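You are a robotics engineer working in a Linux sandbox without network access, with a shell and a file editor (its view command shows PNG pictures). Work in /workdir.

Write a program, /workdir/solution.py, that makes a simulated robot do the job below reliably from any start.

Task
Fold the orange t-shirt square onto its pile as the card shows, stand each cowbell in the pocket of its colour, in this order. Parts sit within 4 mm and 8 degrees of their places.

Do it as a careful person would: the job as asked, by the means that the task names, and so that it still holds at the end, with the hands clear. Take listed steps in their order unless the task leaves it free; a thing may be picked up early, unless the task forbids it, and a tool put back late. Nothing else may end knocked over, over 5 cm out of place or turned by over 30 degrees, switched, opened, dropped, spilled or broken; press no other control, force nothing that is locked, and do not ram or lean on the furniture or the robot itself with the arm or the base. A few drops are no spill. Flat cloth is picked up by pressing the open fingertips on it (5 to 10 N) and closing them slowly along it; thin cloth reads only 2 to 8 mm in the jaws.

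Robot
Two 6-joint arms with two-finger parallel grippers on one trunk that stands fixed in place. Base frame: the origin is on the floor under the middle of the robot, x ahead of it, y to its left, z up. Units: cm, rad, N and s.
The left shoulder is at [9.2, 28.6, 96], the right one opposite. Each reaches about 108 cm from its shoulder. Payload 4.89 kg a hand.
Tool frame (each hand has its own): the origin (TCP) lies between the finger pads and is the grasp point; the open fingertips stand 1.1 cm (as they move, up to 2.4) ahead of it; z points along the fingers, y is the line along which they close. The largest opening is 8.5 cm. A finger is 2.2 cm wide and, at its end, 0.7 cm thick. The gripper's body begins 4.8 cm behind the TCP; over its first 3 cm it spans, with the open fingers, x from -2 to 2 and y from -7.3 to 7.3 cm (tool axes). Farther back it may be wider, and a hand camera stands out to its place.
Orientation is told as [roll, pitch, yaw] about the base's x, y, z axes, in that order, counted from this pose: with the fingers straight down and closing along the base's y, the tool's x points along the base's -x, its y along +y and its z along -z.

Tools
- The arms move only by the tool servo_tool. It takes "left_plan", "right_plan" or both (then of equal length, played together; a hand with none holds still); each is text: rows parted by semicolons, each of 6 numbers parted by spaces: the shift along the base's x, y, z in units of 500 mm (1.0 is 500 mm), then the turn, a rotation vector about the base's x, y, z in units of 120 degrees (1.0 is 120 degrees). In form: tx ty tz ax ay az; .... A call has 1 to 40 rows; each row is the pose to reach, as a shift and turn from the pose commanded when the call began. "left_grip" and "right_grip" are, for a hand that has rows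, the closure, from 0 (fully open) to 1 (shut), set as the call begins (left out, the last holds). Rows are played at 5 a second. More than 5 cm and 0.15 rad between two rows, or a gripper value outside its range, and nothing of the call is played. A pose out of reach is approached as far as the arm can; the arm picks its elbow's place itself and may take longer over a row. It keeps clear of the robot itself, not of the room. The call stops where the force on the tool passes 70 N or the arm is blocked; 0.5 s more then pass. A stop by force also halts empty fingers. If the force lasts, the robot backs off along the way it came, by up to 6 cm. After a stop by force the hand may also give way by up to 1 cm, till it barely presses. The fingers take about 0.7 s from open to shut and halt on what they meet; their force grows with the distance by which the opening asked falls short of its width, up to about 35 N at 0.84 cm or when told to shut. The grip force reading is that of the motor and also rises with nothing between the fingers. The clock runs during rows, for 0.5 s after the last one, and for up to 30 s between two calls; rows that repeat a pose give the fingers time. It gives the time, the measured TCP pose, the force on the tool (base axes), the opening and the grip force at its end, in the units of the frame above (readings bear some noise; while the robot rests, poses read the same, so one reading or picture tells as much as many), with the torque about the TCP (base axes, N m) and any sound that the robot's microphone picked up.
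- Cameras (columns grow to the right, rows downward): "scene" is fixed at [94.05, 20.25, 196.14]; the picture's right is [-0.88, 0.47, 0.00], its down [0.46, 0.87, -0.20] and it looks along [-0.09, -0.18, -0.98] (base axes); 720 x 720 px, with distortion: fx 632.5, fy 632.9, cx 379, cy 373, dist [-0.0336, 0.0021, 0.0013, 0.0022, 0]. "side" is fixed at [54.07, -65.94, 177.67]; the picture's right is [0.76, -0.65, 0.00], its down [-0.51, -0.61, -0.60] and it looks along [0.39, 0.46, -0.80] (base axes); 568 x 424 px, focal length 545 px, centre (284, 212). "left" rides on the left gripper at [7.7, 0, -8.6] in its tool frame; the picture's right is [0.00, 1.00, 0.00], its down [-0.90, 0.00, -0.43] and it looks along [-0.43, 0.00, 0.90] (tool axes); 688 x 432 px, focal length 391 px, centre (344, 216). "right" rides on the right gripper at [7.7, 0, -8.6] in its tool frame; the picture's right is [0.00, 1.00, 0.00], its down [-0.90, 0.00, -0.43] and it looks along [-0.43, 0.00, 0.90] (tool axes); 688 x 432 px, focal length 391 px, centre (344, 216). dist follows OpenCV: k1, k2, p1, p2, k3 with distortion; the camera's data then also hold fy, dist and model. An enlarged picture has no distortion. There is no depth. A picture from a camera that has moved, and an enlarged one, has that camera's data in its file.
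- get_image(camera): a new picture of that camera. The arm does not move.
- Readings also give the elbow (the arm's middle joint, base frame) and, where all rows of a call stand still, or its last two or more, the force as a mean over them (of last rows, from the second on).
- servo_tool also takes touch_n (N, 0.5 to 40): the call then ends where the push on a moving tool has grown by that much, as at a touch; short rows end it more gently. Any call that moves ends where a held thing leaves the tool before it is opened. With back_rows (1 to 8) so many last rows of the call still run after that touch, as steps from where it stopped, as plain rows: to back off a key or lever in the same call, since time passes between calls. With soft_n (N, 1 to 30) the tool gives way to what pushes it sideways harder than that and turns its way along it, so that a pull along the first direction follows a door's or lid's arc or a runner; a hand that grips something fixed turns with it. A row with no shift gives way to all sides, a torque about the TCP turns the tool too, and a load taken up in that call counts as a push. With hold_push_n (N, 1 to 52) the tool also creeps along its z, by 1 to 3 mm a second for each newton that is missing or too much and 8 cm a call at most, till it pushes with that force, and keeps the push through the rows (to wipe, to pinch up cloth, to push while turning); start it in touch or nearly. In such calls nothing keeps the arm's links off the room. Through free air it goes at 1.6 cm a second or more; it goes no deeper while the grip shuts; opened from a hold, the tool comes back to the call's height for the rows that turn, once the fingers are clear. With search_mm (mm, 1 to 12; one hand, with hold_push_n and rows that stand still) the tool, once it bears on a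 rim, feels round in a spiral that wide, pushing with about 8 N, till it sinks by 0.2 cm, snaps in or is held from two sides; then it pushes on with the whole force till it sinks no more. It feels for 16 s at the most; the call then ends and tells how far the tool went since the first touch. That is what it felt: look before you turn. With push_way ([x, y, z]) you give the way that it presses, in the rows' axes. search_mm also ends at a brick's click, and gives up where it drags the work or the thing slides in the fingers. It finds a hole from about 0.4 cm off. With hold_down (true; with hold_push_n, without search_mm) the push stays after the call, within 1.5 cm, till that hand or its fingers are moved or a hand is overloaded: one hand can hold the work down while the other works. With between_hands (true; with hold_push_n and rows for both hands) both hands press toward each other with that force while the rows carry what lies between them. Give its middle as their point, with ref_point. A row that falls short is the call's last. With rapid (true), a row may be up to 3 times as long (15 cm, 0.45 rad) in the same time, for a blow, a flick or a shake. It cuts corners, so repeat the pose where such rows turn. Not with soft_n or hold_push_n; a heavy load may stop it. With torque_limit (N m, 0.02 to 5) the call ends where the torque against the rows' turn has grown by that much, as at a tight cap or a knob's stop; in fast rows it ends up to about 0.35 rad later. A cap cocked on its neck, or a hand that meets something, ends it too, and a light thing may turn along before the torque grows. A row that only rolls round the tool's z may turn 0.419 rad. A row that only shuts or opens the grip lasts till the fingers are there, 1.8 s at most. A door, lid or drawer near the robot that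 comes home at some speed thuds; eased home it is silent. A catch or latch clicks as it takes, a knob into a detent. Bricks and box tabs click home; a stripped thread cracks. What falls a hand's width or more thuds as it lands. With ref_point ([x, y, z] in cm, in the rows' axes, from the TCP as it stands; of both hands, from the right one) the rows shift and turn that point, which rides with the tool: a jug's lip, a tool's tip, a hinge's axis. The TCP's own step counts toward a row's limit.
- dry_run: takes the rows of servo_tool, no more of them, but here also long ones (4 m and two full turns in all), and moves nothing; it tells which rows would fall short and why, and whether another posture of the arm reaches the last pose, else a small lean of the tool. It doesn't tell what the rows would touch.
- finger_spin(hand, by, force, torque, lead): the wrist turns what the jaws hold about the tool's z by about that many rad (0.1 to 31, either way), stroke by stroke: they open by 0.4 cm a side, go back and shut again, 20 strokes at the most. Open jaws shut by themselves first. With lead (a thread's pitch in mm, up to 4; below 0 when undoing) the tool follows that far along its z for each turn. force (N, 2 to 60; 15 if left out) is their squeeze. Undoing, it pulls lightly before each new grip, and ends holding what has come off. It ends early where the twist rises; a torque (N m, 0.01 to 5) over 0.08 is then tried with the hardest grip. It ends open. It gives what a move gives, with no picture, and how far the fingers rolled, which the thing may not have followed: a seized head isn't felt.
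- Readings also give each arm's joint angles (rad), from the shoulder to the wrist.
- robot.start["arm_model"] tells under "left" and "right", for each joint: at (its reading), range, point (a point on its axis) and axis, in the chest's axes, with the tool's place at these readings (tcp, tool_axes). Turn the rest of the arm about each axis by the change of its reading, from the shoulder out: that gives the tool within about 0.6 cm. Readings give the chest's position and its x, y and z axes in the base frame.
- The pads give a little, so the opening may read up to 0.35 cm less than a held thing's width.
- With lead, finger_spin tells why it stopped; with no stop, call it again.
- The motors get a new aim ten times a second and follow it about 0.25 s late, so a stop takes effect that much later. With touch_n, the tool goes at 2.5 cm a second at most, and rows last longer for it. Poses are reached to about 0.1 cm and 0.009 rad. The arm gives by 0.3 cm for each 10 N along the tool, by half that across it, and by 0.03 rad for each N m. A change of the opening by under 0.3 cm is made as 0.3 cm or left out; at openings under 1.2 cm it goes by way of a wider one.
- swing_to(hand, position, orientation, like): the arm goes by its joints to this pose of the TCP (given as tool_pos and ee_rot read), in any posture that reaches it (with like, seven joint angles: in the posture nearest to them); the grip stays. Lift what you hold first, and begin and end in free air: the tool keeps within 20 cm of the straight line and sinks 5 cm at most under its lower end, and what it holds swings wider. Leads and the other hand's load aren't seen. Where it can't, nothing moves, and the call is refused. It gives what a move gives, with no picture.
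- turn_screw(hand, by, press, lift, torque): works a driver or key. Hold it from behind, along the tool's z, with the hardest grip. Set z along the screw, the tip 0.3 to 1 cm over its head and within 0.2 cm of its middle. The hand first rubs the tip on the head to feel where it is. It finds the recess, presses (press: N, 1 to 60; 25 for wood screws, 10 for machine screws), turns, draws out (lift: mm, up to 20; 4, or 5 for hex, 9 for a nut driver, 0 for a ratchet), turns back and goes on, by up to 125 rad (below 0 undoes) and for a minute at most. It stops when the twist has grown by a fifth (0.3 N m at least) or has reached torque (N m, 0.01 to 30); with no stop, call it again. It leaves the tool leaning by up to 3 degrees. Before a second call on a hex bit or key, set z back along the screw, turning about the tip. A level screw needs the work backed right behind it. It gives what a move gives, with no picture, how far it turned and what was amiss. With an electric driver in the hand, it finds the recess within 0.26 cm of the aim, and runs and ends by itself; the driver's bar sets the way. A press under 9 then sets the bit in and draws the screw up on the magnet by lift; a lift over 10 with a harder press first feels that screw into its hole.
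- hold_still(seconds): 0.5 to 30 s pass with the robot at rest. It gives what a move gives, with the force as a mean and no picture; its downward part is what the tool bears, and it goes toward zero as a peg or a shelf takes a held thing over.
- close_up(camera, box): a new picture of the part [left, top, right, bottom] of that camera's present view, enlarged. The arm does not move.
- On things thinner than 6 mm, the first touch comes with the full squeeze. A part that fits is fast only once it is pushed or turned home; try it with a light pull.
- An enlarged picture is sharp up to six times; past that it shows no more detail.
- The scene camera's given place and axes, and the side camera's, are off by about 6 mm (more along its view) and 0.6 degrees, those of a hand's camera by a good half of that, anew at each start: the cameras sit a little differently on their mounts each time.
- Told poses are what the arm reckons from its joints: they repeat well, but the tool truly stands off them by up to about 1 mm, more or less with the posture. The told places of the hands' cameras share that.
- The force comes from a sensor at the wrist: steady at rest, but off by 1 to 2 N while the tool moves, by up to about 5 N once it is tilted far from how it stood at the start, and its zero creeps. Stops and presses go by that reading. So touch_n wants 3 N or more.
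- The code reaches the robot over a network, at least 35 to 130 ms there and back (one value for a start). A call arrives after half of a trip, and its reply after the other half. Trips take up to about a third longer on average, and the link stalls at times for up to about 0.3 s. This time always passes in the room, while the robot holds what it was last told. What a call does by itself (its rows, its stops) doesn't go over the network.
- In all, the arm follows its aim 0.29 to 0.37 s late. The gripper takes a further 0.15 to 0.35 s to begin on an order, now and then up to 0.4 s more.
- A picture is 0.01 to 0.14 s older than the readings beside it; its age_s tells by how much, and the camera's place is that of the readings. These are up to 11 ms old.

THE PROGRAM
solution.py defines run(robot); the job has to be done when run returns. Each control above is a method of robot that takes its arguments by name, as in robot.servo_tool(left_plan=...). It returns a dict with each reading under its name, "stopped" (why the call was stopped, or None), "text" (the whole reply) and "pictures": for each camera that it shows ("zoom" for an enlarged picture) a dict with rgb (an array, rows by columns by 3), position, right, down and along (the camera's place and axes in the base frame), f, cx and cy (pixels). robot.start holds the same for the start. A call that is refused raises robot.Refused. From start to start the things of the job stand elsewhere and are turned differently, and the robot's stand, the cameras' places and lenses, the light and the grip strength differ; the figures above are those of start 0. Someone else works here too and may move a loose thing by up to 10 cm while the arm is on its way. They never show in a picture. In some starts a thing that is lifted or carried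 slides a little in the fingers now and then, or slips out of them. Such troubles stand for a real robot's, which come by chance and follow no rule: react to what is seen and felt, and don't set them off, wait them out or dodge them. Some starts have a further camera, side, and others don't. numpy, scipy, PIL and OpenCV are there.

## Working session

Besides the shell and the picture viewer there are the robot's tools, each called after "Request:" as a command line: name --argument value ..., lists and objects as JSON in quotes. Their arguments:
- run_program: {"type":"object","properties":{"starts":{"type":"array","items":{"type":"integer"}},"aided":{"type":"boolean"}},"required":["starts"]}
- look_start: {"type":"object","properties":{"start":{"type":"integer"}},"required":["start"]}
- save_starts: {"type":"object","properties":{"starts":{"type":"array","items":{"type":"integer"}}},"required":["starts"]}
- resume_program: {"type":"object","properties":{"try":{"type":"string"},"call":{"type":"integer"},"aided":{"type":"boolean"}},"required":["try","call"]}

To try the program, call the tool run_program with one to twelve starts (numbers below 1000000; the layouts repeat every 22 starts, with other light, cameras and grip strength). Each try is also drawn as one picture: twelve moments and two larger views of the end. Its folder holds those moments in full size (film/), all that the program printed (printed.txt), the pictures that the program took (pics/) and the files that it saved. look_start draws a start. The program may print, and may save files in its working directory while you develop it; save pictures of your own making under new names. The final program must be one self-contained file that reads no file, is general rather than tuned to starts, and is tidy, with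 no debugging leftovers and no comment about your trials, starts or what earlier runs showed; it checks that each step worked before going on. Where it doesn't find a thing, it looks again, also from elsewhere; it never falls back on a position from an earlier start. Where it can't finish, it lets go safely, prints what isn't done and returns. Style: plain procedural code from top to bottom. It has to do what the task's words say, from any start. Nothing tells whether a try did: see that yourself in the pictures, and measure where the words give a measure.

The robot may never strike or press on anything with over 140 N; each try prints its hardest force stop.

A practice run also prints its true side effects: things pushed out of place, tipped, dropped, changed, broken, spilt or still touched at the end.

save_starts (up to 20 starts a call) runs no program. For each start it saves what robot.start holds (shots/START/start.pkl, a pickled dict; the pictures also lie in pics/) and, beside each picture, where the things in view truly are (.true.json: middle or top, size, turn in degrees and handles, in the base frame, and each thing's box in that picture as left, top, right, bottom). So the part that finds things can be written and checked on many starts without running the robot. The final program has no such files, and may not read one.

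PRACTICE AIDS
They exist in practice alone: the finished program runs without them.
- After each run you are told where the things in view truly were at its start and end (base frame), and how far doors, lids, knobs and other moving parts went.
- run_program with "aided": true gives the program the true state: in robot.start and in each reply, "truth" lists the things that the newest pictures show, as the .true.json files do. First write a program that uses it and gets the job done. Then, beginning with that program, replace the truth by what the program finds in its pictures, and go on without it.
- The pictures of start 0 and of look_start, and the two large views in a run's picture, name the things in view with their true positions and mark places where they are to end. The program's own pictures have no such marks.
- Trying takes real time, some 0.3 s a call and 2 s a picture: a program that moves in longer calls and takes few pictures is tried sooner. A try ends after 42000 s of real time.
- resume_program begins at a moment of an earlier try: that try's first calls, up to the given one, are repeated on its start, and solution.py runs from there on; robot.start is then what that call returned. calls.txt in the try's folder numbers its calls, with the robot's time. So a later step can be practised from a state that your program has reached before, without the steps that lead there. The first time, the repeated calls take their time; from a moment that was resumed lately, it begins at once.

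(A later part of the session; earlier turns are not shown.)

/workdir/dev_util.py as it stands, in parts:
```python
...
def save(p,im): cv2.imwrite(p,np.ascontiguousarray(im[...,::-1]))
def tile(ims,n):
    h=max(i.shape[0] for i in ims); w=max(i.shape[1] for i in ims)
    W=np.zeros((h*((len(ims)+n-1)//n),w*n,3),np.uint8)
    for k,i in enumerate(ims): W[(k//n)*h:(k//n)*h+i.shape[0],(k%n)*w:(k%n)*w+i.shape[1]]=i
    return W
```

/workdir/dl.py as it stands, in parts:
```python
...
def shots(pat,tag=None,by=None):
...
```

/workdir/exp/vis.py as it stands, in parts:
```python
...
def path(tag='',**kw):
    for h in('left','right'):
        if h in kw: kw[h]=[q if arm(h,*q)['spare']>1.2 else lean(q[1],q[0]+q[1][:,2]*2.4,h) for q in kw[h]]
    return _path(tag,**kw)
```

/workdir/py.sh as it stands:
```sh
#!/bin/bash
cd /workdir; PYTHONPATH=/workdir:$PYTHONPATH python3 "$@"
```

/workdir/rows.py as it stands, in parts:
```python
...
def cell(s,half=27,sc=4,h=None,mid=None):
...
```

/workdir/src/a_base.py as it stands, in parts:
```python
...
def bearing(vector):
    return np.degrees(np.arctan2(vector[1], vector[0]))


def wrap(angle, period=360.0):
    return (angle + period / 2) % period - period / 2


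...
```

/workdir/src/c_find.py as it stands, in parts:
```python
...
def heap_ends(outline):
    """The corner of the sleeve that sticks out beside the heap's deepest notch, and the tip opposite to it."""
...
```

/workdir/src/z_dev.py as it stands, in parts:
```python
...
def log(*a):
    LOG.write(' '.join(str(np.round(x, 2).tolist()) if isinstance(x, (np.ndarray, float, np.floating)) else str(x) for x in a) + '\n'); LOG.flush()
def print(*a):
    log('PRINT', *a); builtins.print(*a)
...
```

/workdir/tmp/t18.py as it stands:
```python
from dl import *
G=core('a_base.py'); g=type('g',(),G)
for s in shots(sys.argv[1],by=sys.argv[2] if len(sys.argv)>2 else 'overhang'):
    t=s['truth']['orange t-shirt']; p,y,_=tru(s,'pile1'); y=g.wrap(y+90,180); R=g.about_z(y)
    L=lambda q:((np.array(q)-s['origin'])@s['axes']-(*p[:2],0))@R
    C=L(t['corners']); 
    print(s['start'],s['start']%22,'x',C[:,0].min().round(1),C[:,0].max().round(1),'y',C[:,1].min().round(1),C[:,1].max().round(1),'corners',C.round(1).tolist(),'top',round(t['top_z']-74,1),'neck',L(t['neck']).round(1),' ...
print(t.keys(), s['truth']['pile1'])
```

```bash
cd /workdir && ./py.sh tmp/t18.py '018*' 2>&1 | sed 's/corners.*top/top/' | cut -c1-150 | head -11; mkdir -p tmp/sel && python3 - <<'E'
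import sys; sys.path.insert(0,'/workdir'); sys.argv=['x']
from rows import *
out=[]
for pat in ('019_start1653','019_start1663','018_start1631','018_start1641','018_start1645','019_start1654'):
    r=[cell(s,27,5) for s in shots(pat) if 'outline' in s and any(w in s['by'] for w in ('lay_face','fold_far','fold_in','look_at_shirt'))][:4]
    out+=r+[r[0]*0]*(4-len(r))
save('/workdir/tmp/a.jpg',tile(out,4))
E
```

```text
1628 0 x -9.7 11.8 y -7.5 9.7 top 7.9 neck [ 9.9 -0.9  6.2] hem [[11.7, 2.8], [11.6, -2.2]]
1629 1 x -10.0 11.0 y -8.7 9.3 top 9.7 neck [9.3 0.4 7.2] hem [[8.3, 5.2], [10.7, -3.2]]
1631 3 x -9.7 11.3 y -8.8 10.4 top 8.1 neck [10.4  2.3  5. ] hem [[11.7, 6.1], [8.2, -4.4]]
1632 4 x -9.7 11.1 y -9.3 10.4 top 8.2 neck [ 9.9 -0.8  6.3] hem [[10.4, 7.4], [10.4, -1.7]]
1633 5 x -10.0 12.0 y -8.6 8.6 top 8.1 neck [ 9.2 -2.   5.5] hem [[11.2, 1.7], [11.0, -2.4]]
1635 7 x -10.1 11.9 y -8.5 10.0 top 7.8 neck [ 9.1 -2.   5.3] hem [[12.6, 4.6], [11.9, -2.5]]
1636 8 x -9.8 8.1 y -8.4 11.9 top 8.9 neck [9.5 0.8 7.3] hem [[7.8, 1.2], [9.6, -0.5]]
1641 13 x -9.1 10.4 y -8.1 9.8 top 11.2 neck [9.5 2.8 7.1] hem [[6.4, 7.3], [9.8, -2.6]]
1645 17 x -10.7 12.0 y -8.9 8.5 top 8.5 neck [7.3 1.7 6.5] hem [[10.5, 4.2], [11.2, -3.4]]
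1647 19 x -10.8 11.3 y -9.6 9.6 top 7.7 neck [ 8.8 -0.8  4.8] hem [[11.1, 2.1], [11.1, -3.3]]
dict_keys(['name', 'centre', 'top_z': [76.1, 78.2]}
```

View /workdir/tmp/a.jpg

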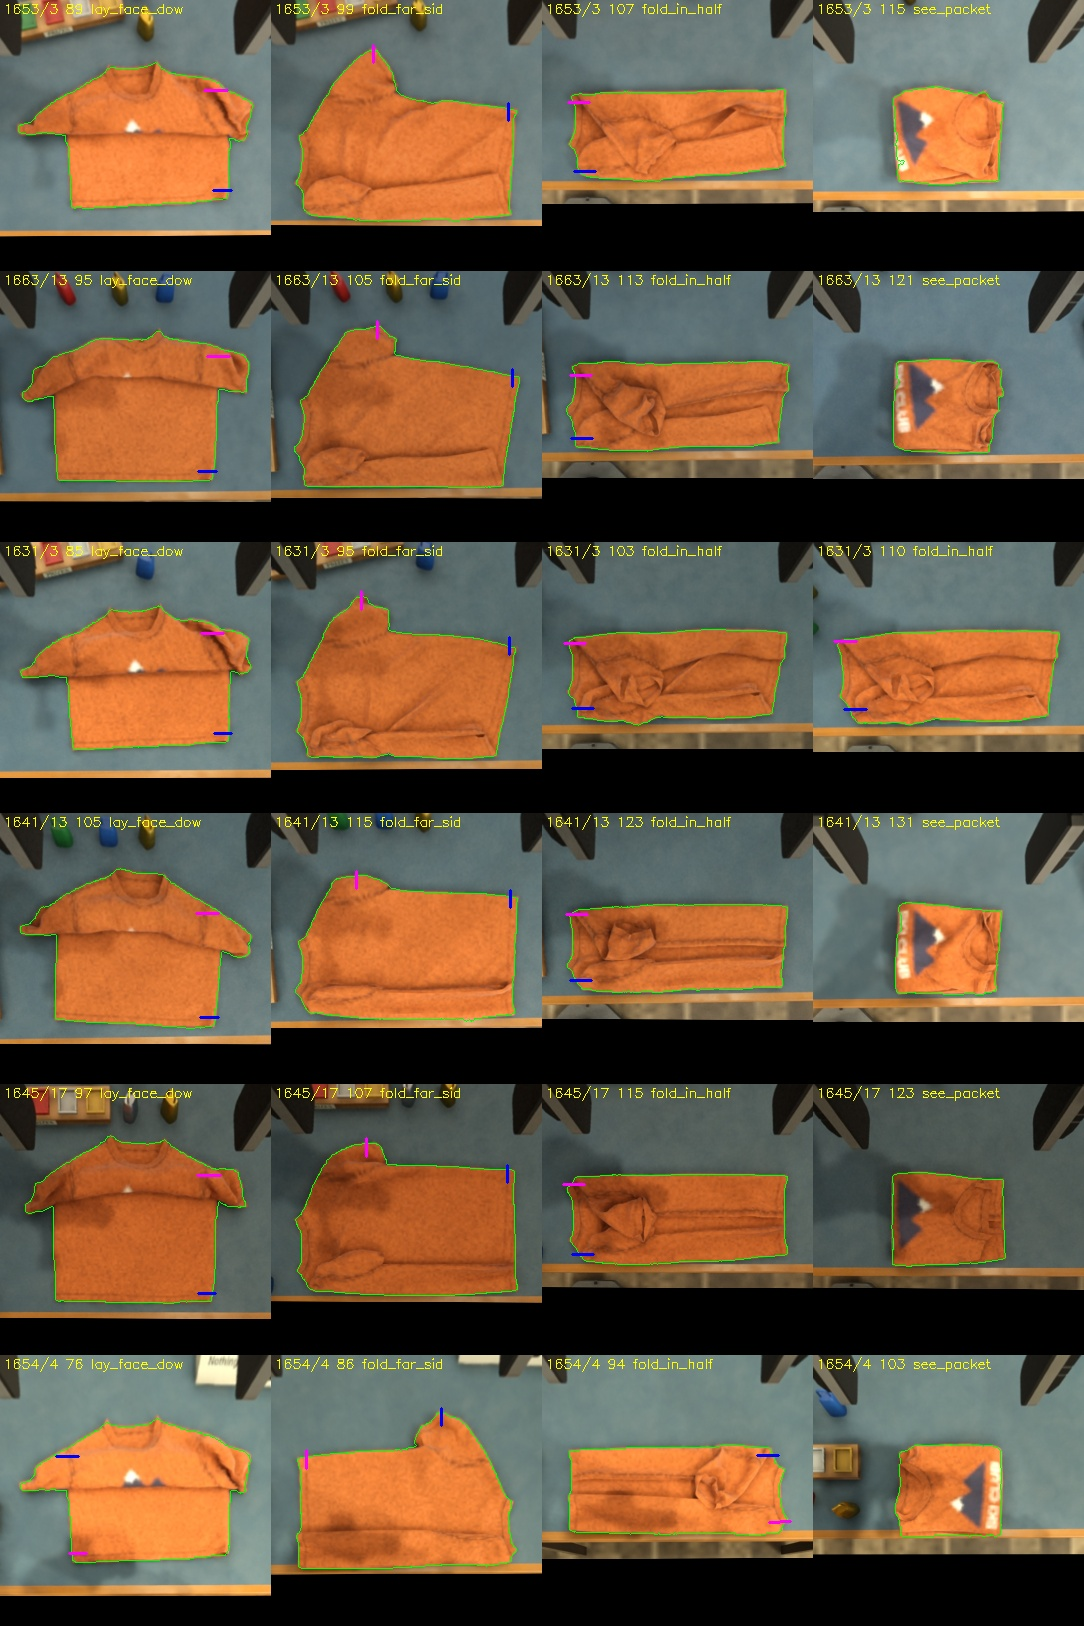

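```bash
cd /workdir && cat > tmp/col.py <<'E'
from rows import *
import re
for pat in ('016*','018*','019*'):
  runs={}
  for s in shots(pat):
    if 'outline' in s and s['outline'] is not None: runs.setdefault(s['start'],[]).append(s)
  for k,S in runs.items():
    A=[s for s in S if 'lay_face' in s['by']]; B=[s for s in S if 'fold_far' in s['by']]
    if not A or not B: continue
    a,b=A[-1],B[0]; log=open(a['dir']+'/log.txt').read(); w=re.search(r'WORKPLACE (\S+) (\S+) (\S+)',log).groups(); line,m=float(w[0]),float(w[1])
    T=lambda s,q:(np.array(q)-s['origin'])@s['axes']
    neck=T(a,a['truth']['orange t-shirt']['neck']); o=a['outline']; top=o[o[:,0]>o[:,0].max()-2.5,1]
    e1=(top.max()+top.min())/2; e2=(o[:,1].max()+o[:,1].min())/2; t5=o[o[:,0]>o[:,0].max()-6,1]; e3=(t5.max()+t5.min())/2
    low=o[o[:,0]<o[:,0].min()+7,1]; e4=(low.max()+low.min())/2
    marks=a['marks'][-2:]; sh=max(marks,key=lambda x:x[1][0])[1]
    n2=T(b,b['truth']['orange t-shirt']['neck']); ob=b['outline']; yy=(ob[:,1]-line)*m; near=ob[(yy>-17)&(yy<-9),0].min(); oc=T(b,b['truth']['orange t-shirt']['own_corners'])
    far=ob[(yy>16)&(yy<20),0].max()-ob[(yy>16)&(yy<20),0].min()
    print(k,k%22,int(m),'neck-line %.1f | top %.1f sleeves %.1f top6 %.1f body %.1f | pinch out %.1f | neck-crease %.1f hem width %.1f skew %.0f'%(neck[1]-line,e1-neck[1],e2-neck[1],e3-neck[1],e4-neck[1],(sh[1]-neck[1])*m,n2[0]-near,far,g.wrap(g.bearing(oc[0]-oc[1]),180)*m), 'flap',re.search(r"'flap': (\S+),",log).group(1) if "'flap'" in log else 0)
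E
./py.sh tmp/col.py
```

```text
1584 0 1 neck-line 0.1 | top -2.5 sleeves -0.7 top6 -3.3 body -3.3 | pinch out 14.4 | neck-crease 10.7 hem width 24.2 skew 1 flap 4.6
1585 1 1 neck-line 0.9 | top -1.2 sleeves -0.7 top6 -3.7 body -1.3 | pinch out 13.8 | neck-crease 9.0 hem width 23.3 skew -1 flap 3.5
1587 3 -1 neck-line -0.4 | top -1.0 sleeves -0.2 top6 -4.5 body -3.0 | pinch out 17.5 | neck-crease 9.2 hem width 23.7 skew 3 flap 4.6
1589 5 1 neck-line 0.4 | top -1.8 sleeves -0.9 top6 -4.1 body -3.6 | pinch out 14.7 | neck-crease 10.5 hem width 23.5 skew 6 flap 4.6
1591 7 1 neck-line 0.1 | top -2.9 sleeves -0.5 top6 -4.1 body -3.3 | pinch out 12.9 | neck-crease 8.9 hem width 23.7 skew -4 flap 3.5
1592 8 1 neck-line 0.5 | top -2.5 sleeves -0.5 top6 -4.9 body -3.3 | pinch out 14.0 | neck-crease 9.3 hem width 24.7 skew -5 flap 4.6
1597 13 -1 neck-line 0.9 | top -4.4 sleeves -1.8 top6 -4.4 body -3.6 | pinch out 19.4 | neck-crease 12.4 hem width 14.8 skew 58 flap 4.6
1601 17 -1 neck-line 0.2 | top -0.3 sleeves 0.3 top6 -0.8 body 0.9 | pinch out 16.8 | neck-crease 12.3 hem width 12.2 skew 75 flap 4.6
1602 18 1 neck-line 0.3 | top -2.0 sleeves -0.8 top6 -4.5 body -3.7 | pinch out 15.5 | neck-crease 11.1 hem width 24.8 skew -1 flap 5.05
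1604 20 1 neck-line 0.1 | top -2.2 sleeves -0.6 top6 -2.6 body -3.3 | pinch out 14.4 | neck-crease 10.5 hem width 24.0 skew 4 flap 4.6
1628 0 1 neck-line -0.1 | top -1.6 sleeves -0.4 top6 -2.8 body -2.7 | pinch out 13.4 | neck-crease 9.7 hem width 24.3 skew 1 flap 0
1629 1 1 neck-line 0.3 | top -4.4 sleeves -0.9 top6 -4.1 body -3.7 | pinch out 12.7 | neck-crease 8.8 hem width 23.2 skew 0 flap 0
1631 3 -1 neck-line -0.4 | top -0.5 sleeves -0.1 top6 -4.4 body -2.9 | pinch out 15.5 | neck-crease 10.2 hem width 22.8 skew 24 flap 0
1632 4 1 neck-line 0.4 | top -1.5 sleeves -0.8 top6 -4.6 body -3.4 | pinch out 13.5 | neck-crease 10.2 hem width 25.3 skew -3 flap 0
1633 5 1 neck-line 0.4 | top -1.8 sleeves -0.8 top6 -4.4 body -3.7 | pinch out 13.2 | neck-crease 9.2 hem width 24.7 skew -1 flap 0
1635 7 1 neck-line 0.8 | top -0.7 sleeves -0.2 top6 -1.3 body -0.7 | pinch out 14.3 | neck-crease 10.4 hem width 24.2 skew 0 flap 0
1636 8 1 neck-line 0.3 | top -2.9 sleeves -0.9 top6 -4.4 body -3.4 | pinch out 12.7 | neck-crease 9.6 hem width 23.3 skew 1 flap 0
1641 13 -1 neck-line -1.0 | top 1.2 sleeves 0.6 top6 2.1 body 0.4 | pinch out 13.8 | neck-crease 10.6 hem width 24.3 skew 7 flap 0
1645 17 -1 neck-line 0.0 | top 0.8 sleeves 0.6 top6 0.8 body 0.8 | pinch out 14.2 | neck-crease 10.2 hem width 24.5 skew 2 flap 0
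1647 19 1 neck-line 0.3 | top -0.9 sleeves -0.4 top6 -3.5 body -3.2 | pinch out 14.1 | neck-crease 9.3 hem width 24.8 skew -2 flap 0
1650 0 1 neck-line 1.0 | top -1.6 sleeves -0.6 top6 -3.3 body -1.1 | pinch out 13.4 | neck-crease 9.4 hem width 22.2 skew 7 flap 0.8
1651 1 1 neck-line 0.3 | top -2.7 sleeves -0.9 top6 -4.0 body -3.3 | pinch out 12.7 | neck-crease 8.9 hem width 21.8 skew 3 flap 0.4
1652 2 1 neck-line 0.6 | top -1.3 sleeves -0.2 top6 -3.4 body -3.3 | pinch out 13.7 | neck-crease 9.4 hem width 24.7 skew -1 flap 0.8
1653 3 -1 neck-line -0.3 | top -1.8 sleeves -0.6 top6 -3.9 body -3.2 | pinch out 16.7 | neck-crease 11.9 hem width 22.3 skew 19 flap 0.8
1654 4 1 neck-line 0.1 | top -2.3 sleeves -0.7 top6 -3.7 body -3.5 | pinch out 12.9 | neck-crease 8.7 hem width 22.7 skew 1 flap 0.8
1657 7 1 neck-line 0.1 | top -2.0 sleeves -0.8 top6 -3.9 body -3.4 | pinch out 13.0 | neck-crease 10.1 hem width 23.7 skew -2 flap 0.8
1658 8 1 neck-line 0.0 | top -1.9 sleeves -0.6 top6 -3.0 body -3.1 | pinch out 13.1 | neck-crease 9.0 hem width 23.3 skew 0 flap 0.8
1660 10 1 neck-line 1.2 | top -1.0 sleeves -0.9 top6 -2.1 body -1.4 | pinch out 14.0 | neck-crease 9.6 hem width 21.8 skew 6 flap 0.8
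1662 12 1 neck-line 0.3 | top -1.8 sleeves -0.8 top6 -3.0 body -3.4 | pinch out 13.2 | neck-crease 9.3 hem width 23.7 skew 2 flap 0.8
1663 13 -1 neck-line 0.9 | top -2.5 sleeves -0.9 top6 -3.5 body -0.9 | pinch out 17.5 | neck-crease 12.6 hem width 23.3 skew 21 flap 0.8
1669 19 1 neck-line 1.5 | top -1.5 sleeves -0.8 top6 -3.9 body -1.5 | pinch out 13.5 | neck-crease 7.6 hem width 22.7 skew 0 flap 0.8
```

```bash
cd /workdir && for d in runs/018* runs/019*; do echo "$d $(grep TENSION $d/log.txt | tr '\n' ' ') $(grep 'PINCH lay_face' $d/log.txt | cut -c32-130 | tail -1)"; done; grep -E 'lay_face' runs/019_start1653/log.txt | cut -c1-200
```

```text
runs/018_start1628 TENSION 1.45  True l [8.4, -47.1, 0.0] lean 33 w0.27 r [28.5, -45.5, -0.0] lean 18 w0.36
runs/018_start1629 TENSION 3.74  True l [7.4, -41.2, 0.0] lean 33 w0.36 r [27.5, -39.4, -0.0] lean 12 w0.72
runs/018_start1630  
runs/018_start1631 TENSION 8.59  True r [9.2, -54.0, 0.0] lean 33 w0.24 l [29.3, -51.9, -0.0] lean 12 w0.61
runs/018_start1632 TENSION 1.64  True l [7.8, -42.6, 0.0] lean 39 w0.23 r [27.0, -40.1, -0.0] lean 24 w0.40
runs/018_start1633 TENSION 4.84  True l [7.6, -46.1, 0.0] lean 33 w0.33 r [27.3, -43.8, -0.0] lean 12 w0.44
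runs/018_start1635 TENSION 5.93  True l [6.4, -35.8, 0.0] lean 33 w0.33 r [28.4, -35.6, -0.0] lean 12 w0.52
runs/018_start1636 TENSION 6.41  True l [7.7, -36.0, 0.0] lean 33 w0.33 r [27.8, -34.4, -0.0] lean 12 w0.72
runs/018_start1638  
runs/018_start1641 TENSION 3.37  True r [5.9, -55.7, 0.0] lean 33 w0.20 l [26.8, -55.3, -0.0] lean 12 w0.55
runs/018_start1645 TENSION 9.61  True r [5.5, -49.2, 0.0] lean 33 w0.24 l [29.2, -49.7, -0.0] lean 12 w0.64
runs/018_start1647 TENSION 2.74  True l [7.9, -33.7, 0.0] lean 33 w0.29 r [27.9, -30.8, -0.0] lean 24 w0.29
runs/019_start1650 TENSION 4.6  True l [6.4, -44.6, 0.0] lean 33 w0.28 r [28.2, -44.7, -0.0] lean 18 w0.40
runs/019_start1651 TENSION 6.34  True l [7.9, -40.6, 0.0] lean 33 w0.32 r [27.9, -39.0, -0.0] lean 12 w0.65
runs/019_start1652 TENSION 2.78  True l [7.6, -37.2, 0.0] lean 33 w0.20 r [27.5, -34.8, -0.0] lean 12 w0.32
runs/019_start1653 TENSION 7.24  True r [9.8, -53.9, 0.0] lean 33 w0.24 l [29.8, -52.7, -0.0] lean 24 w0.45
runs/019_start1654 TENSION 2.13  True l [8.3, -42.9, 0.0] lean 39 w0.36 r [27.7, -40.8, -0.0] lean 24 w0.65
runs/019_start1657 TENSION 2.7  True l [7.9, -39.1, 0.0] lean 33 w0.31 r [27.8, -37.2, -0.0] lean 12 w0.44
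runs/019_start1658 TENSION 2.43  True l [8.0, -36.3, 0.0] lean 33 w0.27 r [28.4, -34.6, -0.0] lean 12 w0.32
runs/019_start1660 TENSION 5.82  True l [6.2, -29.5, 0.0] lean 33 w0.29 r [28.3, -29.1, -0.0] lean 12 w0.48
runs/019_start1662 TENSION 1.26  True l [7.9, -31.8, 0.0] lean 33 w0.29 r [28.0, -29.5, -0.0] lean 12 w0.43
runs/019_start1663 TENSION 5.36  True r [6.1, -54.8, 0.0] lean 33 w0.22 l [29.1, -56.9, -0.0] lean 12 w0.41
runs/019_start1664  
runs/019_start1669 TENSION 5.48  True l [6.0, -28.9, 0.0] lean 33 w0.32 r [29.3, -28.7, -0.0] lean 30 w0.40
SHIRT lay_face_down<fold_shirt x 6.33 35.33 y -22.5 24.33 area 908.39 rect [20.93, 1.07] -2.6 [14.22, 23.51] TRUE None
090 travel<pinch<lay_face_down t=242.7 real=2121   | l [29.8, -52.7, 6.2] F[0.8, -0.2, 0.6] w4.53 g0 | r [9.9, -53.8, 6.4] F[-0.2, -1.6, -0.6] w3.57 g0
091 pinch<lay_face_down<fold_shirt t=245.6 real=2274   | l [29.9, -52.7, 0.6] F[-0.3, 1.0, 7.7] w3.60 g2 | r [10.0, -53.9, 0.8] F[-0.4, -1.4, 6.3] w3.57 g1
092 pinch<lay_face_down<fold_shirt t=251.9 real=2744   | l [29.9, -52.8, 0.6] F[0.5, 2.0, 6.0] w0.45 g4 | r [10.0, -53.9, 0.8] F[-0.7, 0.4, 7.4] w0.24 g33
PINCH lay_face_down<fold_shirt True r [9.8, -53.9, 0.0] lean 33 w0.24 l [29.8, -52.7, -0.0] lean 24 w0.45
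093 draw_cloth<lay_face_down<fold_shirt t=258.7 real=3221   | l [35.9, -17.4, 43.0] F[7.2, -5.0, -0.5] w0.33 g33 | r [34.7, -55.7, 43.0] F[-4.8, 3.6, -0.8] w0.24 g33
094 draw_cloth<lay_face_down<fold_shirt t=263.0 real=3354   | l [-1.7, -17.8, 1.4] F[5.9, -3.9, -0.3] w0.33 g33 | r [-2.9, -55.6, 1.2] F[-3.5, 3.2, -0.6] w0.24 g32
095 draw_cloth<fold_over<lay_face_down t=266.7 real=3464   | l [6.9, -17.6, 1.4] F[2.0, -4.1, 0.3] w0.27 g33 | r [8.5, -54.2, 1.3] F[-1.9, 2.4, 1.7] w0.24 g33
096 let_go<fold_over<lay_face_down t=268.6 real=3513   | l [7.0, -17.6, 1.5] F[-0.8, -2.3, 1.8] w3.00 g0 | r [8.4, -54.3, 1.5] F[-0.1, 0.7, 2.7] w3.03 g0
097 let_go<fold_over<lay_face_down t=270.1 real=3542   | l [9.5, -17.6, 12.5] F[-0.6, -1.8, 0.0] w3.00 g0 | r [11.0, -53.8, 12.5] F[0.0, 0.7, 0.3] w3.03 g0
```

```bash
cd /workdir && sed -n '/survey_cloth/,$p' runs/019_start1664/log.txt | grep -vE 'bell|board|SURVEY|PICK|LOWER|CARRIED|ASIDE|FREE' | cut -c1-210 | tail -45; ./py.sh rows.py '019_start1664' 4 look 30 6
```

```text
003 travel<look<survey_cloth t=11.1 real=31   | l [18.6, -27.1, 28.3] F[-0.5, 0.1, 0.6] w8.53 g0 | r [2.7, -80.0, 39.0] F[-0.1, 0.5, 0.0] w8.53 g0
WORKPLACE -48.76 -1.0 -1.24 pile [20.07, -86.99] 4.76 [10.92, 9.36] {'depth': 3.3, 'over': 3.5, 'tip': 40, 'slack': 1.7, 'first tip': 10, 'collar': -0.5, 'flap': 0.8, 'side': 0.4}
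015 travel<look<survey t=41.9 real=130   | l [9.4, -23.9, 42.2] F[0.1, 0.0, 0.2] w8.49 g0 | r [-53.4, -99.7, 28.3] F[0.1, -0.5, 0.0] w8.53 g0
027 travel<look<survey t=72.7 real=231   | l [9.3, -24.0, 42.2] F[0.6, -0.1, 0.2] w8.53 g0 | r [-53.4, -99.7, 28.3] F[0.3, -0.4, 0.1] w8.53 g0
029 travel<look<survey t=77.4 real=247   | l [36.4, -24.0, 38.3] F[0.4, -0.2, 0.1] w8.53 g0 | r [-53.4, -99.7, 28.3] F[0.0, -0.2, 0.4] w8.53 g0
041 travel<look<survey t=102.6 real=324   | l [9.3, -24.0, 42.1] F[0.8, 0.0, 0.5] w8.53 g0 | r [-53.4, -99.7, 28.3] F[0.0, 0.1, 0.0] w8.53 g0
043 travel<look<survey t=106.8 real=337   | l [36.4, -24.0, 38.3] F[0.2, -0.1, 0.3] w8.53 g0 | r [-53.4, -99.7, 28.3] F[0.0, 0.0, 0.2] w8.53 g0
055 travel<look<survey t=133.8 real=420   | l [9.4, -24.0, 42.2] F[0.4, -0.3, 0.0] w8.53 g0 | r [-53.4, -99.7, 28.3] F[0.2, -0.2, 0.1] w8.53 g0
057 travel<look<survey t=138.4 real=435   | l [36.4, -24.0, 38.3] F[-0.4, -0.2, -0.1] w8.53 g0 | r [-53.4, -99.7, 28.3] F[0.3, -0.1, 0.2] w8.53 g0
067 travel<look<survey t=157.4 real=492   | l [15.9, -11.3, 18.1] F[0.1, -0.3, -0.2] w7.97 g0 | r [-53.4, -99.7, 28.3] F[0.1, 0.1, -0.1] w8.53 g0
068 travel<look<survey t=160.3 real=502   | l [9.3, -24.0, 42.2] F[-0.1, -0.2, 0.0] w8.53 g0 | r [-53.4, -99.7, 28.3] F[0.1, 0.0, -0.3] w8.53 g0
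070 travel<look<survey t=164.8 real=516   | l [36.4, -24.0, 38.3] F[0.3, -0.2, 0.0] w8.53 g0 | r [-53.4, -99.7, 28.3] F[0.0, 0.0, 0.1] w8.53 g0
072 travel<look<spread_shirt t=170.0 real=530   | l [18.6, -27.1, 28.3] F[0.3, 0.1, 0.3] w8.53 g0 | r [11.9, -65.2, 25.2] F[-0.3, 0.0, 0.3] w8.53 g0
074 travel<press_and_slide<spread_shirt t=175.4 real=603   | l [20.1, -62.2, 8.0] F[0.1, -0.4, 0.4] w8.53 g0 | r [-53.4, -99.7, 28.3] F[0.2, -0.1, 0.0] w8.53 g0
075 press_and_slide<spread_shirt<fold_shirt t=179.3 real=953 STOP stopped in row 16 (left hand): the force on the to  | l [20.2, -62.4, 1.2] F[0.2, -0.4, 3.2] w8.53 g0
076 press_and_slide<spread_shirt<fold_shirt t=183.2 real=1424   | l [10.8, -50.9, 0.7] F[2.8, -0.6, 7.9] w8.56 g0
077 press_and_slide<spread_shirt<fold_shirt t=184.7 real=1562   | l [10.6, -50.7, 8.4] F[0.0, -0.1, -0.1] w8.53 g0
078 travel<look<spread_shirt t=189.8 real=1582   | l [18.5, -27.0, 28.0] F[0.0, -0.8, 0.0] w8.53 g0 | r [7.3, -53.2, 26.4] F[0.2, -0.1, 0.1] w8.53 g0
080 travel<pinch<spread_shirt t=195.3 real=1623   | l [16.4, -45.6, 6.3] F[0.3, -0.5, 0.3] w5.05 g0 | r [7.1, -59.6, 6.3] F[0.0, -0.1, 0.4] w5.05 g0
081 pinch<spread_shirt<fold_shirt t=197.0 real=1715   | l [16.4, -45.6, 0.4] F[0.7, -0.9, 3.2] w5.05 g0 | r [7.2, -59.5, 0.8] F[-0.9, 1.1, 9.3] w5.08 g2
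082 pinch<spread_shirt<fold_shirt t=198.5 real=1926   | l [16.4, -45.6, 0.4] F[-0.9, -0.9, 6.8] w0.53 g22 | r [7.3, -59.5, 0.8] F[-2.4, 1.6, 10.1] w0.47 g45
PINCH spread_shirt<fold_shirt True l [16.5, -45.6, 0.1] lean 15 w0.53 r [7.1, -59.7, 0.2] lean 15 w0.47
083 draw_cloth<spread_shirt<fold_shirt t=203.1 real=2412 STOP stopped in row 19 (right hand): the held thing lef  | l [5.2, -26.8, 33.6] F[0.6, -1.2, 0.5] w0.40 g45 | r [5.2, -70.7, 33.7] F[0.7, -0.4, 0.5] w0.0
084 draw_cloth<spread_shirt<fold_shirt t=207.4 real=2684   | l [16.5, -45.6, 1.2] F[0.1, -0.3, 1.8] w0.40 g45 | r [7.2, -59.7, 1.4] F[-0.5, -0.1, 0.0] w0.00 g32
085 let_go<draw_cloth<spread_shirt t=209.3 real=2844   | l [16.5, -45.6, 1.3] F[0.4, -0.7, 0.5] w3.01 g0 | r [7.2, -59.7, 1.6] F[0.0, -0.3, 0.2] w3.01 g0
086 let_go<draw_cloth<spread_shirt t=210.8 real=2948   | l [17.2, -44.8, 13.2] F[0.2, -1.0, 0.3] w3.01 g0 | r [6.1, -59.8, 13.5] F[0.0, -0.1, 0.1] w3.01 g0
087 travel<look<spread_shirt t=214.8 real=2978   | l [18.6, -27.2, 27.0] F[-0.1, -0.2, 0.5] w3.01 g0 | r [7.3, -53.4, 26.3] F[-0.1, -0.1, 0.0] w8.53 g0
089 travel<look<survey_cloth t=217.6 real=2989   | l [18.6, -27.2, 27.0] F[0.3, -0.3, 0.4] w3.01 g0 | r [2.7, -80.1, 39.0] F[-0.1, -0.2, -0.1] w8.53 g0
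091 travel<look<spread_shirt t=220.6 real=2998   | l [18.6, -27.1, 27.0] F[0.1, -0.2, 0.4] w3.01 g0 | r [7.3, -47.5, 26.3] F[0.1, -0.5, 0.5] w8.53 g0
093 travel<look<survey_cloth t=223.6 real=3006   | l [18.6, -27.2, 27.0] F[0.0, -0.4, 0.2] w3.01 g0 | r [2.7, -80.0, 39.0] F[-0.2, -0.3, 0.2] w8.53 g0
095 travel<look<spread_shirt t=226.6 real=3016   | l [18.6, -27.2, 27.1] F[0.2, -0.2, -0.4] w3.01 g0 | r [7.3, -47.4, 26.4] F[0.2, -0.3, -0.1] w8.53 g0
097 travel<look<survey_cloth t=229.6 real=3027   | l [18.6, -27.2, 27.0] F[0.0, -0.1, 0.3] w3.01 g0 | r [2.7, -80.0, 39.0] F[0.1, -0.3, 0.2] w8.53 g0
099 travel t=233.8 real=3038   | l [18.6, -27.2, 27.0] F[0.0, -0.2, 0.3] w3.01 g0 | r [-53.5, -99.7, 28.3] F[0.4, -0.1, 0.4] w8.53 g0
END pile0 [21.9, -86.4, 1.0] 2 pile1 [20.6, -87.1, 3.1] 5 {'centre': [8.3, -39.7, 1.5], 'corners': [[-2.7, -34.1, -1.3], [14.0, -52.1, 0.8], [20.4, -45.2, 1.7], [-0.2, -22.5, 0.7]], 'top_z': 79.9, 'own_corners'
```

View /workdir/tmp/a.jpg

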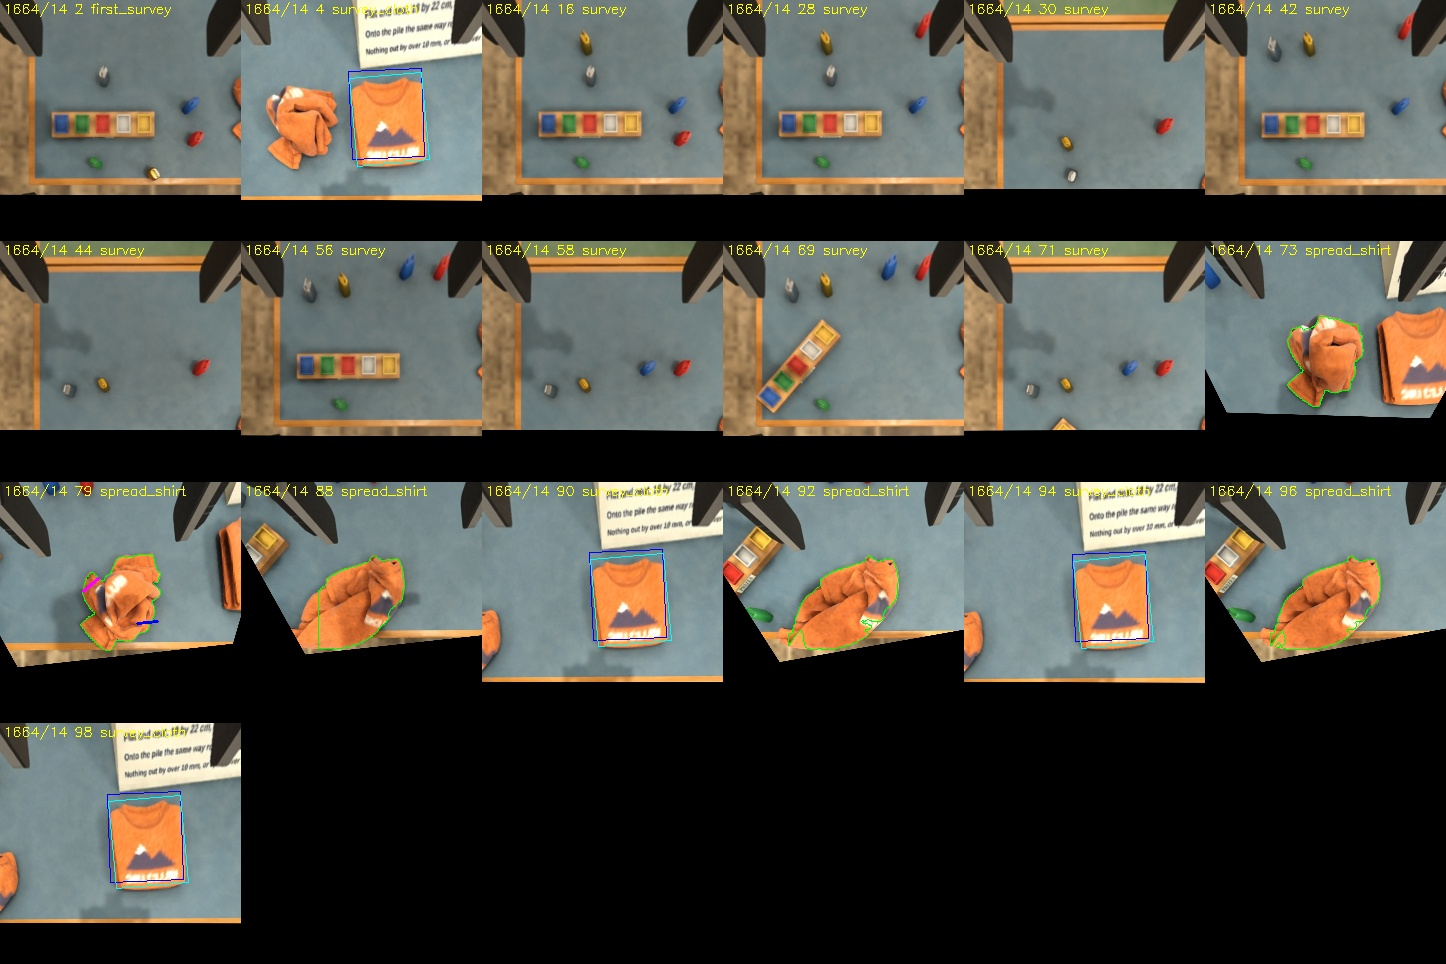

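```bash
cd /workdir && cat > tmp/h14.py <<'E'
from rows import *
out=[]
for s in shots('019_start1664',by='spread'):
    if len(out)<2:
        out.append(cell(s,18,14)); t=s['truth']['orange t-shirt']; T=lambda q:((np.array(q)-s['origin'])@s['axes']).round(1).tolist()
        o=s['outline']; print('own',T(t['own_corners']),'neck',T(t['neck']),'ends',g.heap_ends(o),'mid',(o.max(0)+o.min(0))/2, st['shoulder'])
save('/workdir/tmp/a.jpg',tile(out,2))
E
./py.sh tmp/h14.py
```

```text
own [[16.7, -66.6, 0.3], [20.7, -65.8, 0.1], [27.5, -69.8, 0.1], [15.4, -55.6, 0.1]] neck [25.4, -61.4, 0.6] ends (array([ 14.64189189, -54.84009009]), array([ 29.80855856, -72.17342342])) mid [ 20.64189189 -64.34009009] {'left': array([-18.41874523,  -3.31735341,  22.        ]), 'right': array([-77.55598209, -62.97292497,  22.        ])}
own [[7.8, -56.0, 0.2], [12.2, -55.7, 0.1], [21.6, -59.0, 0.1], [7.1, -43.8, 0.1]] neck [16.1, -50.0, 0.8] ends (array([ 19.5       , -45.42989223]), array([  5.5       , -59.92989223])) mid [ 12.08333333 -52.8465589 ] {'left': array([-18.41874523,  -3.31735341,  22.        ]), 'right': array([-77.55598209, -62.97292497,  22.        ])}
```

View /workdir/tmp/a.jpg

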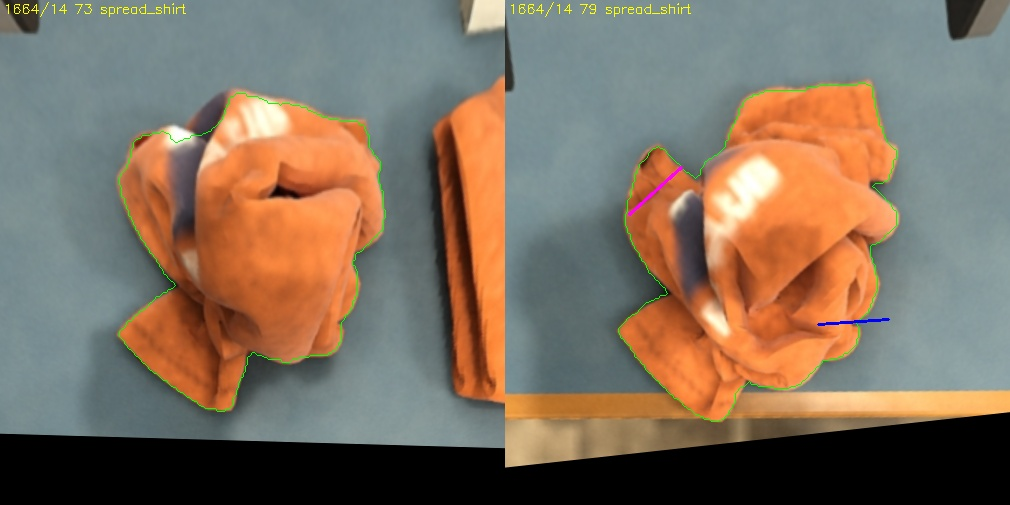

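```bash
cd /workdir && grep -E '^(SURVEY|PICK|CARRIED|ASIDE|FREE|LOWER|HELD|EXAMINED|DRAG|DROP|CHECK|WORK|PINCH spread)|STOP.*held' runs/019_start1660/log.txt | cut -c1-190 | head -90
```

```text
SURVEY board [33.13, -36.0] 25.48 red[14.9, -37.9] sil[17.3, -27.1] gre[13.2, -15.6] gol[6.5, -37.2] blu[4.8, -5.6] seated 0
WORKPLACE -44.23 1.0 2.6 pile [18.33, -88.5] -18.43 [10.8, 9.33] {'depth': 3.3, 'over': 3.5, 'tip': 40, 'slack': 1.7, 'first tip': 10, 'collar': -0.5, 'flap': 0.8, 'side': 0.4, 'pat': 12}
PICK red ('left', 0, 2.5, [4.0, -14.5])
LOWER 0.01
CARRIED red True {}
ASIDE red True
FREE red True
SURVEY board [33.11, -36.0] 25.48 sil[17.2, -27.1] gre[13.3, -15.5] gol[6.6, -37.2] red[3.8, -14.6] blu[4.9, -5.6] seated 0
PICK silver ('left', 0, 2.5, [20.5, -14.5])
LOWER 0.0
CARRIED silver True {}
ASIDE silver True
FREE silver True
SURVEY board [33.13, -36.03] 25.48 gol[6.5, -37.2] red[3.5, -15.7] gre[13.2, -15.6] sil[20.3, -15.2] blu[4.9, -5.6] seated 0
PICK gold ('left', 0, 2.5, [14.5, -7.0])
LOWER 0.01
CARRIED gold True {}
ASIDE gold True
FREE gold True
SURVEY board [33.13, -36.03] 25.48 gol[1.1, -21.7] LYING2 gre[13.2, -15.6] sil[20.3, -15.2] red[3.8, -14.6] blu[4.9, -5.6] seated 0
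PICK gold None
CARRIED gold False {}
ASIDE gold True
FREE gold True
EXAMINED gold [0.74, -19.13] rest 0 floor 0.0 true [14.63, -7.04, 2.9] 174.25 0
SURVEY board [33.15, -36.03] 25.48 sil[36.7, -75.0] LYING2 gre[13.3, -15.6] gol[0.7, -19.1] red[3.6, -15.9] blu[4.9, -5.6] seated 0
PICK silver None
CARRIED silver False {}
ASIDE silver True
FREE silver True
EXAMINED silver [37.11, -73.04] rest 2 floor 0.0 true [20.67, -14.51, 2.9] 20.25 0
EXAMINED gold [14.48, -6.98] rest 0 floor 0.0 true [14.63, -7.04, 2.9] 174.25 0
SURVEY board [33.15, -36.03] 25.48 sil[37.1, -73.0] LYING2 gre[13.2, -15.6] red[3.5, -15.9] gol[14.5, -7.0] blu[4.9, -5.6] seated 0
PICK silver None
CARRIED silver False {}
ASIDE silver True
FREE silver True
EXAMINED silver [30.32, -31.01] rest 1 floor 2.1 true [20.67, -14.51, 2.9] 20.25 0
EXAMINED gold [0.72, -18.97] rest 0 floor 0.0 true [14.63, -7.04, 2.9] 174.25 0
SURVEY board [33.15, -36.05] 25.48 sil[30.3, -31.0] LYING1 gre[13.2, -15.6] gol[0.7, -19.0] red[3.7, -15.5] LYING1 blu[4.9, -5.6] seated 0
PICK silver None
CARRIED silver False {}
ASIDE silver True
FREE silver True
EXAMINED silver [30.28, -30.95] rest 1 floor 2.1 true [20.67, -14.51, 2.9] 20.25 0
EXAMINED gold [-1.4, -22.91] rest 0 floor 0.0 true [14.63, -7.04, 2.9] 174.25 0
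SURVEY board [33.15, -36.03] 25.48 sil[30.3, -30.9] LYING1 gre[13.2, -15.6] gol[-1.4, -22.9] red[3.8, -15.4] LYING1 blu[4.9, -5.6] seated 0
PICK silver None
CARRIED silver False {}
ASIDE silver True
FREE silver True
EXAMINED silver [20.49, -14.35] rest 0 floor 0.0 true [20.67, -14.51, 2.9] 20.25 0
EXAMINED gold [14.47, -6.98] rest 0 floor 0.0 true [14.63, -7.04, 2.9] 174.25 0
SURVEY board [33.15, -36.03] 25.48 red[3.8, -15.4] LYING1 gre[13.2, -15.6] sil[20.5, -14.4] gol[14.5, -7.0] blu[4.8, -5.6] seated 0
EXAMINED silver [37.08, -10.48] rest 1 floor 2.1 true [20.67, -14.51, 2.9] 20.25 0
EXAMINED gold [-1.03, -22.71] rest 0 floor 0.0 true [14.63, -7.04, 2.9] 174.25 0
SURVEY board [40.03, -15.65] 25.0 sil[37.1, -10.5] LYING1 gre[13.3, -15.5] gol[-1.0, -22.7] red[3.8, -14.6] blu[4.8, -5.6] seated 0
PICK gold None
CARRIED gold False {}
ASIDE gold True
FREE gold True
EXAMINED gold [-0.92, -23.0] rest 0 floor 0.0 true [14.63, -7.04, 2.9] 174.25 0
EXAMINED silver [20.51, -14.38] rest 0 floor 0.0 true [20.67, -14.51, 2.9] 20.25 0
SURVEY board [40.0, -15.65] 25.0 gol[-0.9, -23.0] red[3.6, -15.7] gre[13.3, -15.6] sil[20.5, -14.4] blu[4.8, -5.6] seated 0
PICK gold None
CARRIED gold False {}
ASIDE gold True
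FREE gold True
EXAMINED gold [-0.87, -22.78] rest 0 floor 0.0 true [14.63, -7.04, 2.9] 174.25 0
EXAMINED silver [20.5, -14.43] rest 0 floor 0.0 true [20.67, -14.51, 2.9] 20.25 0
SURVEY board [40.0, -15.63] 25.0 gol[-0.9, -22.8] red[3.8, -15.4] LYING1 gre[13.2, -15.6] sil[20.5, -14.4] blu[4.9, -5.5] seated 0
PICK gold None
CARRIED gold False {}
ASIDE gold True
FREE gold True
EXAMINED gold [71.11, -60.13] rest 2 floor 0.0 true [14.63, -7.04, 2.9] 174.25 0
EXAMINED silver [20.49, -14.39] rest 0 floor 0.0 true [20.67, -14.51, 2.9] 20.25 0
SURVEY board [40.03, -15.63] 25.0 gol[71.1, -60.1] LYING2 gre[13.2, -15.6] red[3.8, -15.4] LYING1 sil[20.5, -14.4] blu[4.9, -5.6] seated 0
PINCH spread_shirt<fold_shirt True l [23.2, -55.4, 0.1] lean 27 w0.40 r [26.7, -74.6, 0.2] lean 15 w0.23
EXAMINED gold [-0.91, -23.16] rest 0 floor 0.0 true [14.63, -7.04, 2.9] 174.25 0
EXAMINED silver [20.47, -14.38] rest 0 floor 0.0 true [20.67, -14.51, 2.9] 20.25 0
SURVEY board [40.03, -15.63] 25.0 gol[-0.9, -23.2] gre[13.2, -15.6] sil[20.5, -14.4] red[3.8, -14.5] blu[4.9, -5.6] seated 0
EXAMINED silver [34.25, -40.28] rest 0 floor 2.1 true [20.67, -14.51, 2.9] 20.25 0
EXAMINED gold [70.21, -65.1] rest 0 floor 0.0 true [14.63, -7.04, 2.9] 174.25 0
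SURVEY board [32.58, -35.47] 25.0 sil[34.2, -40.3] gol[70.2, -65.1] gre[13.2, -15.6] red[3.8, -14.6] blu[4.9, -5.6] seated 0
PICK silver None
CARRIED silver False {'into_pocket': True}
EXAMINED gold [0.72, -19.57] rest 0 floor 0.0 true [14.63, -7.04, 2.9] 174.25 0
EXAMINED silver [20.48, -14.36] rest 0 floor 0.0 true [20.67, -14.51, 2.9] 20.25 0
SURVEY board [32.62, -35.47] 25.0 gol[0.7, -19.6] gre[13.2, -15.6] sil[20.5, -14.4] red[3.8, -14.6] blu[4.9, -5.6] seated 0
```

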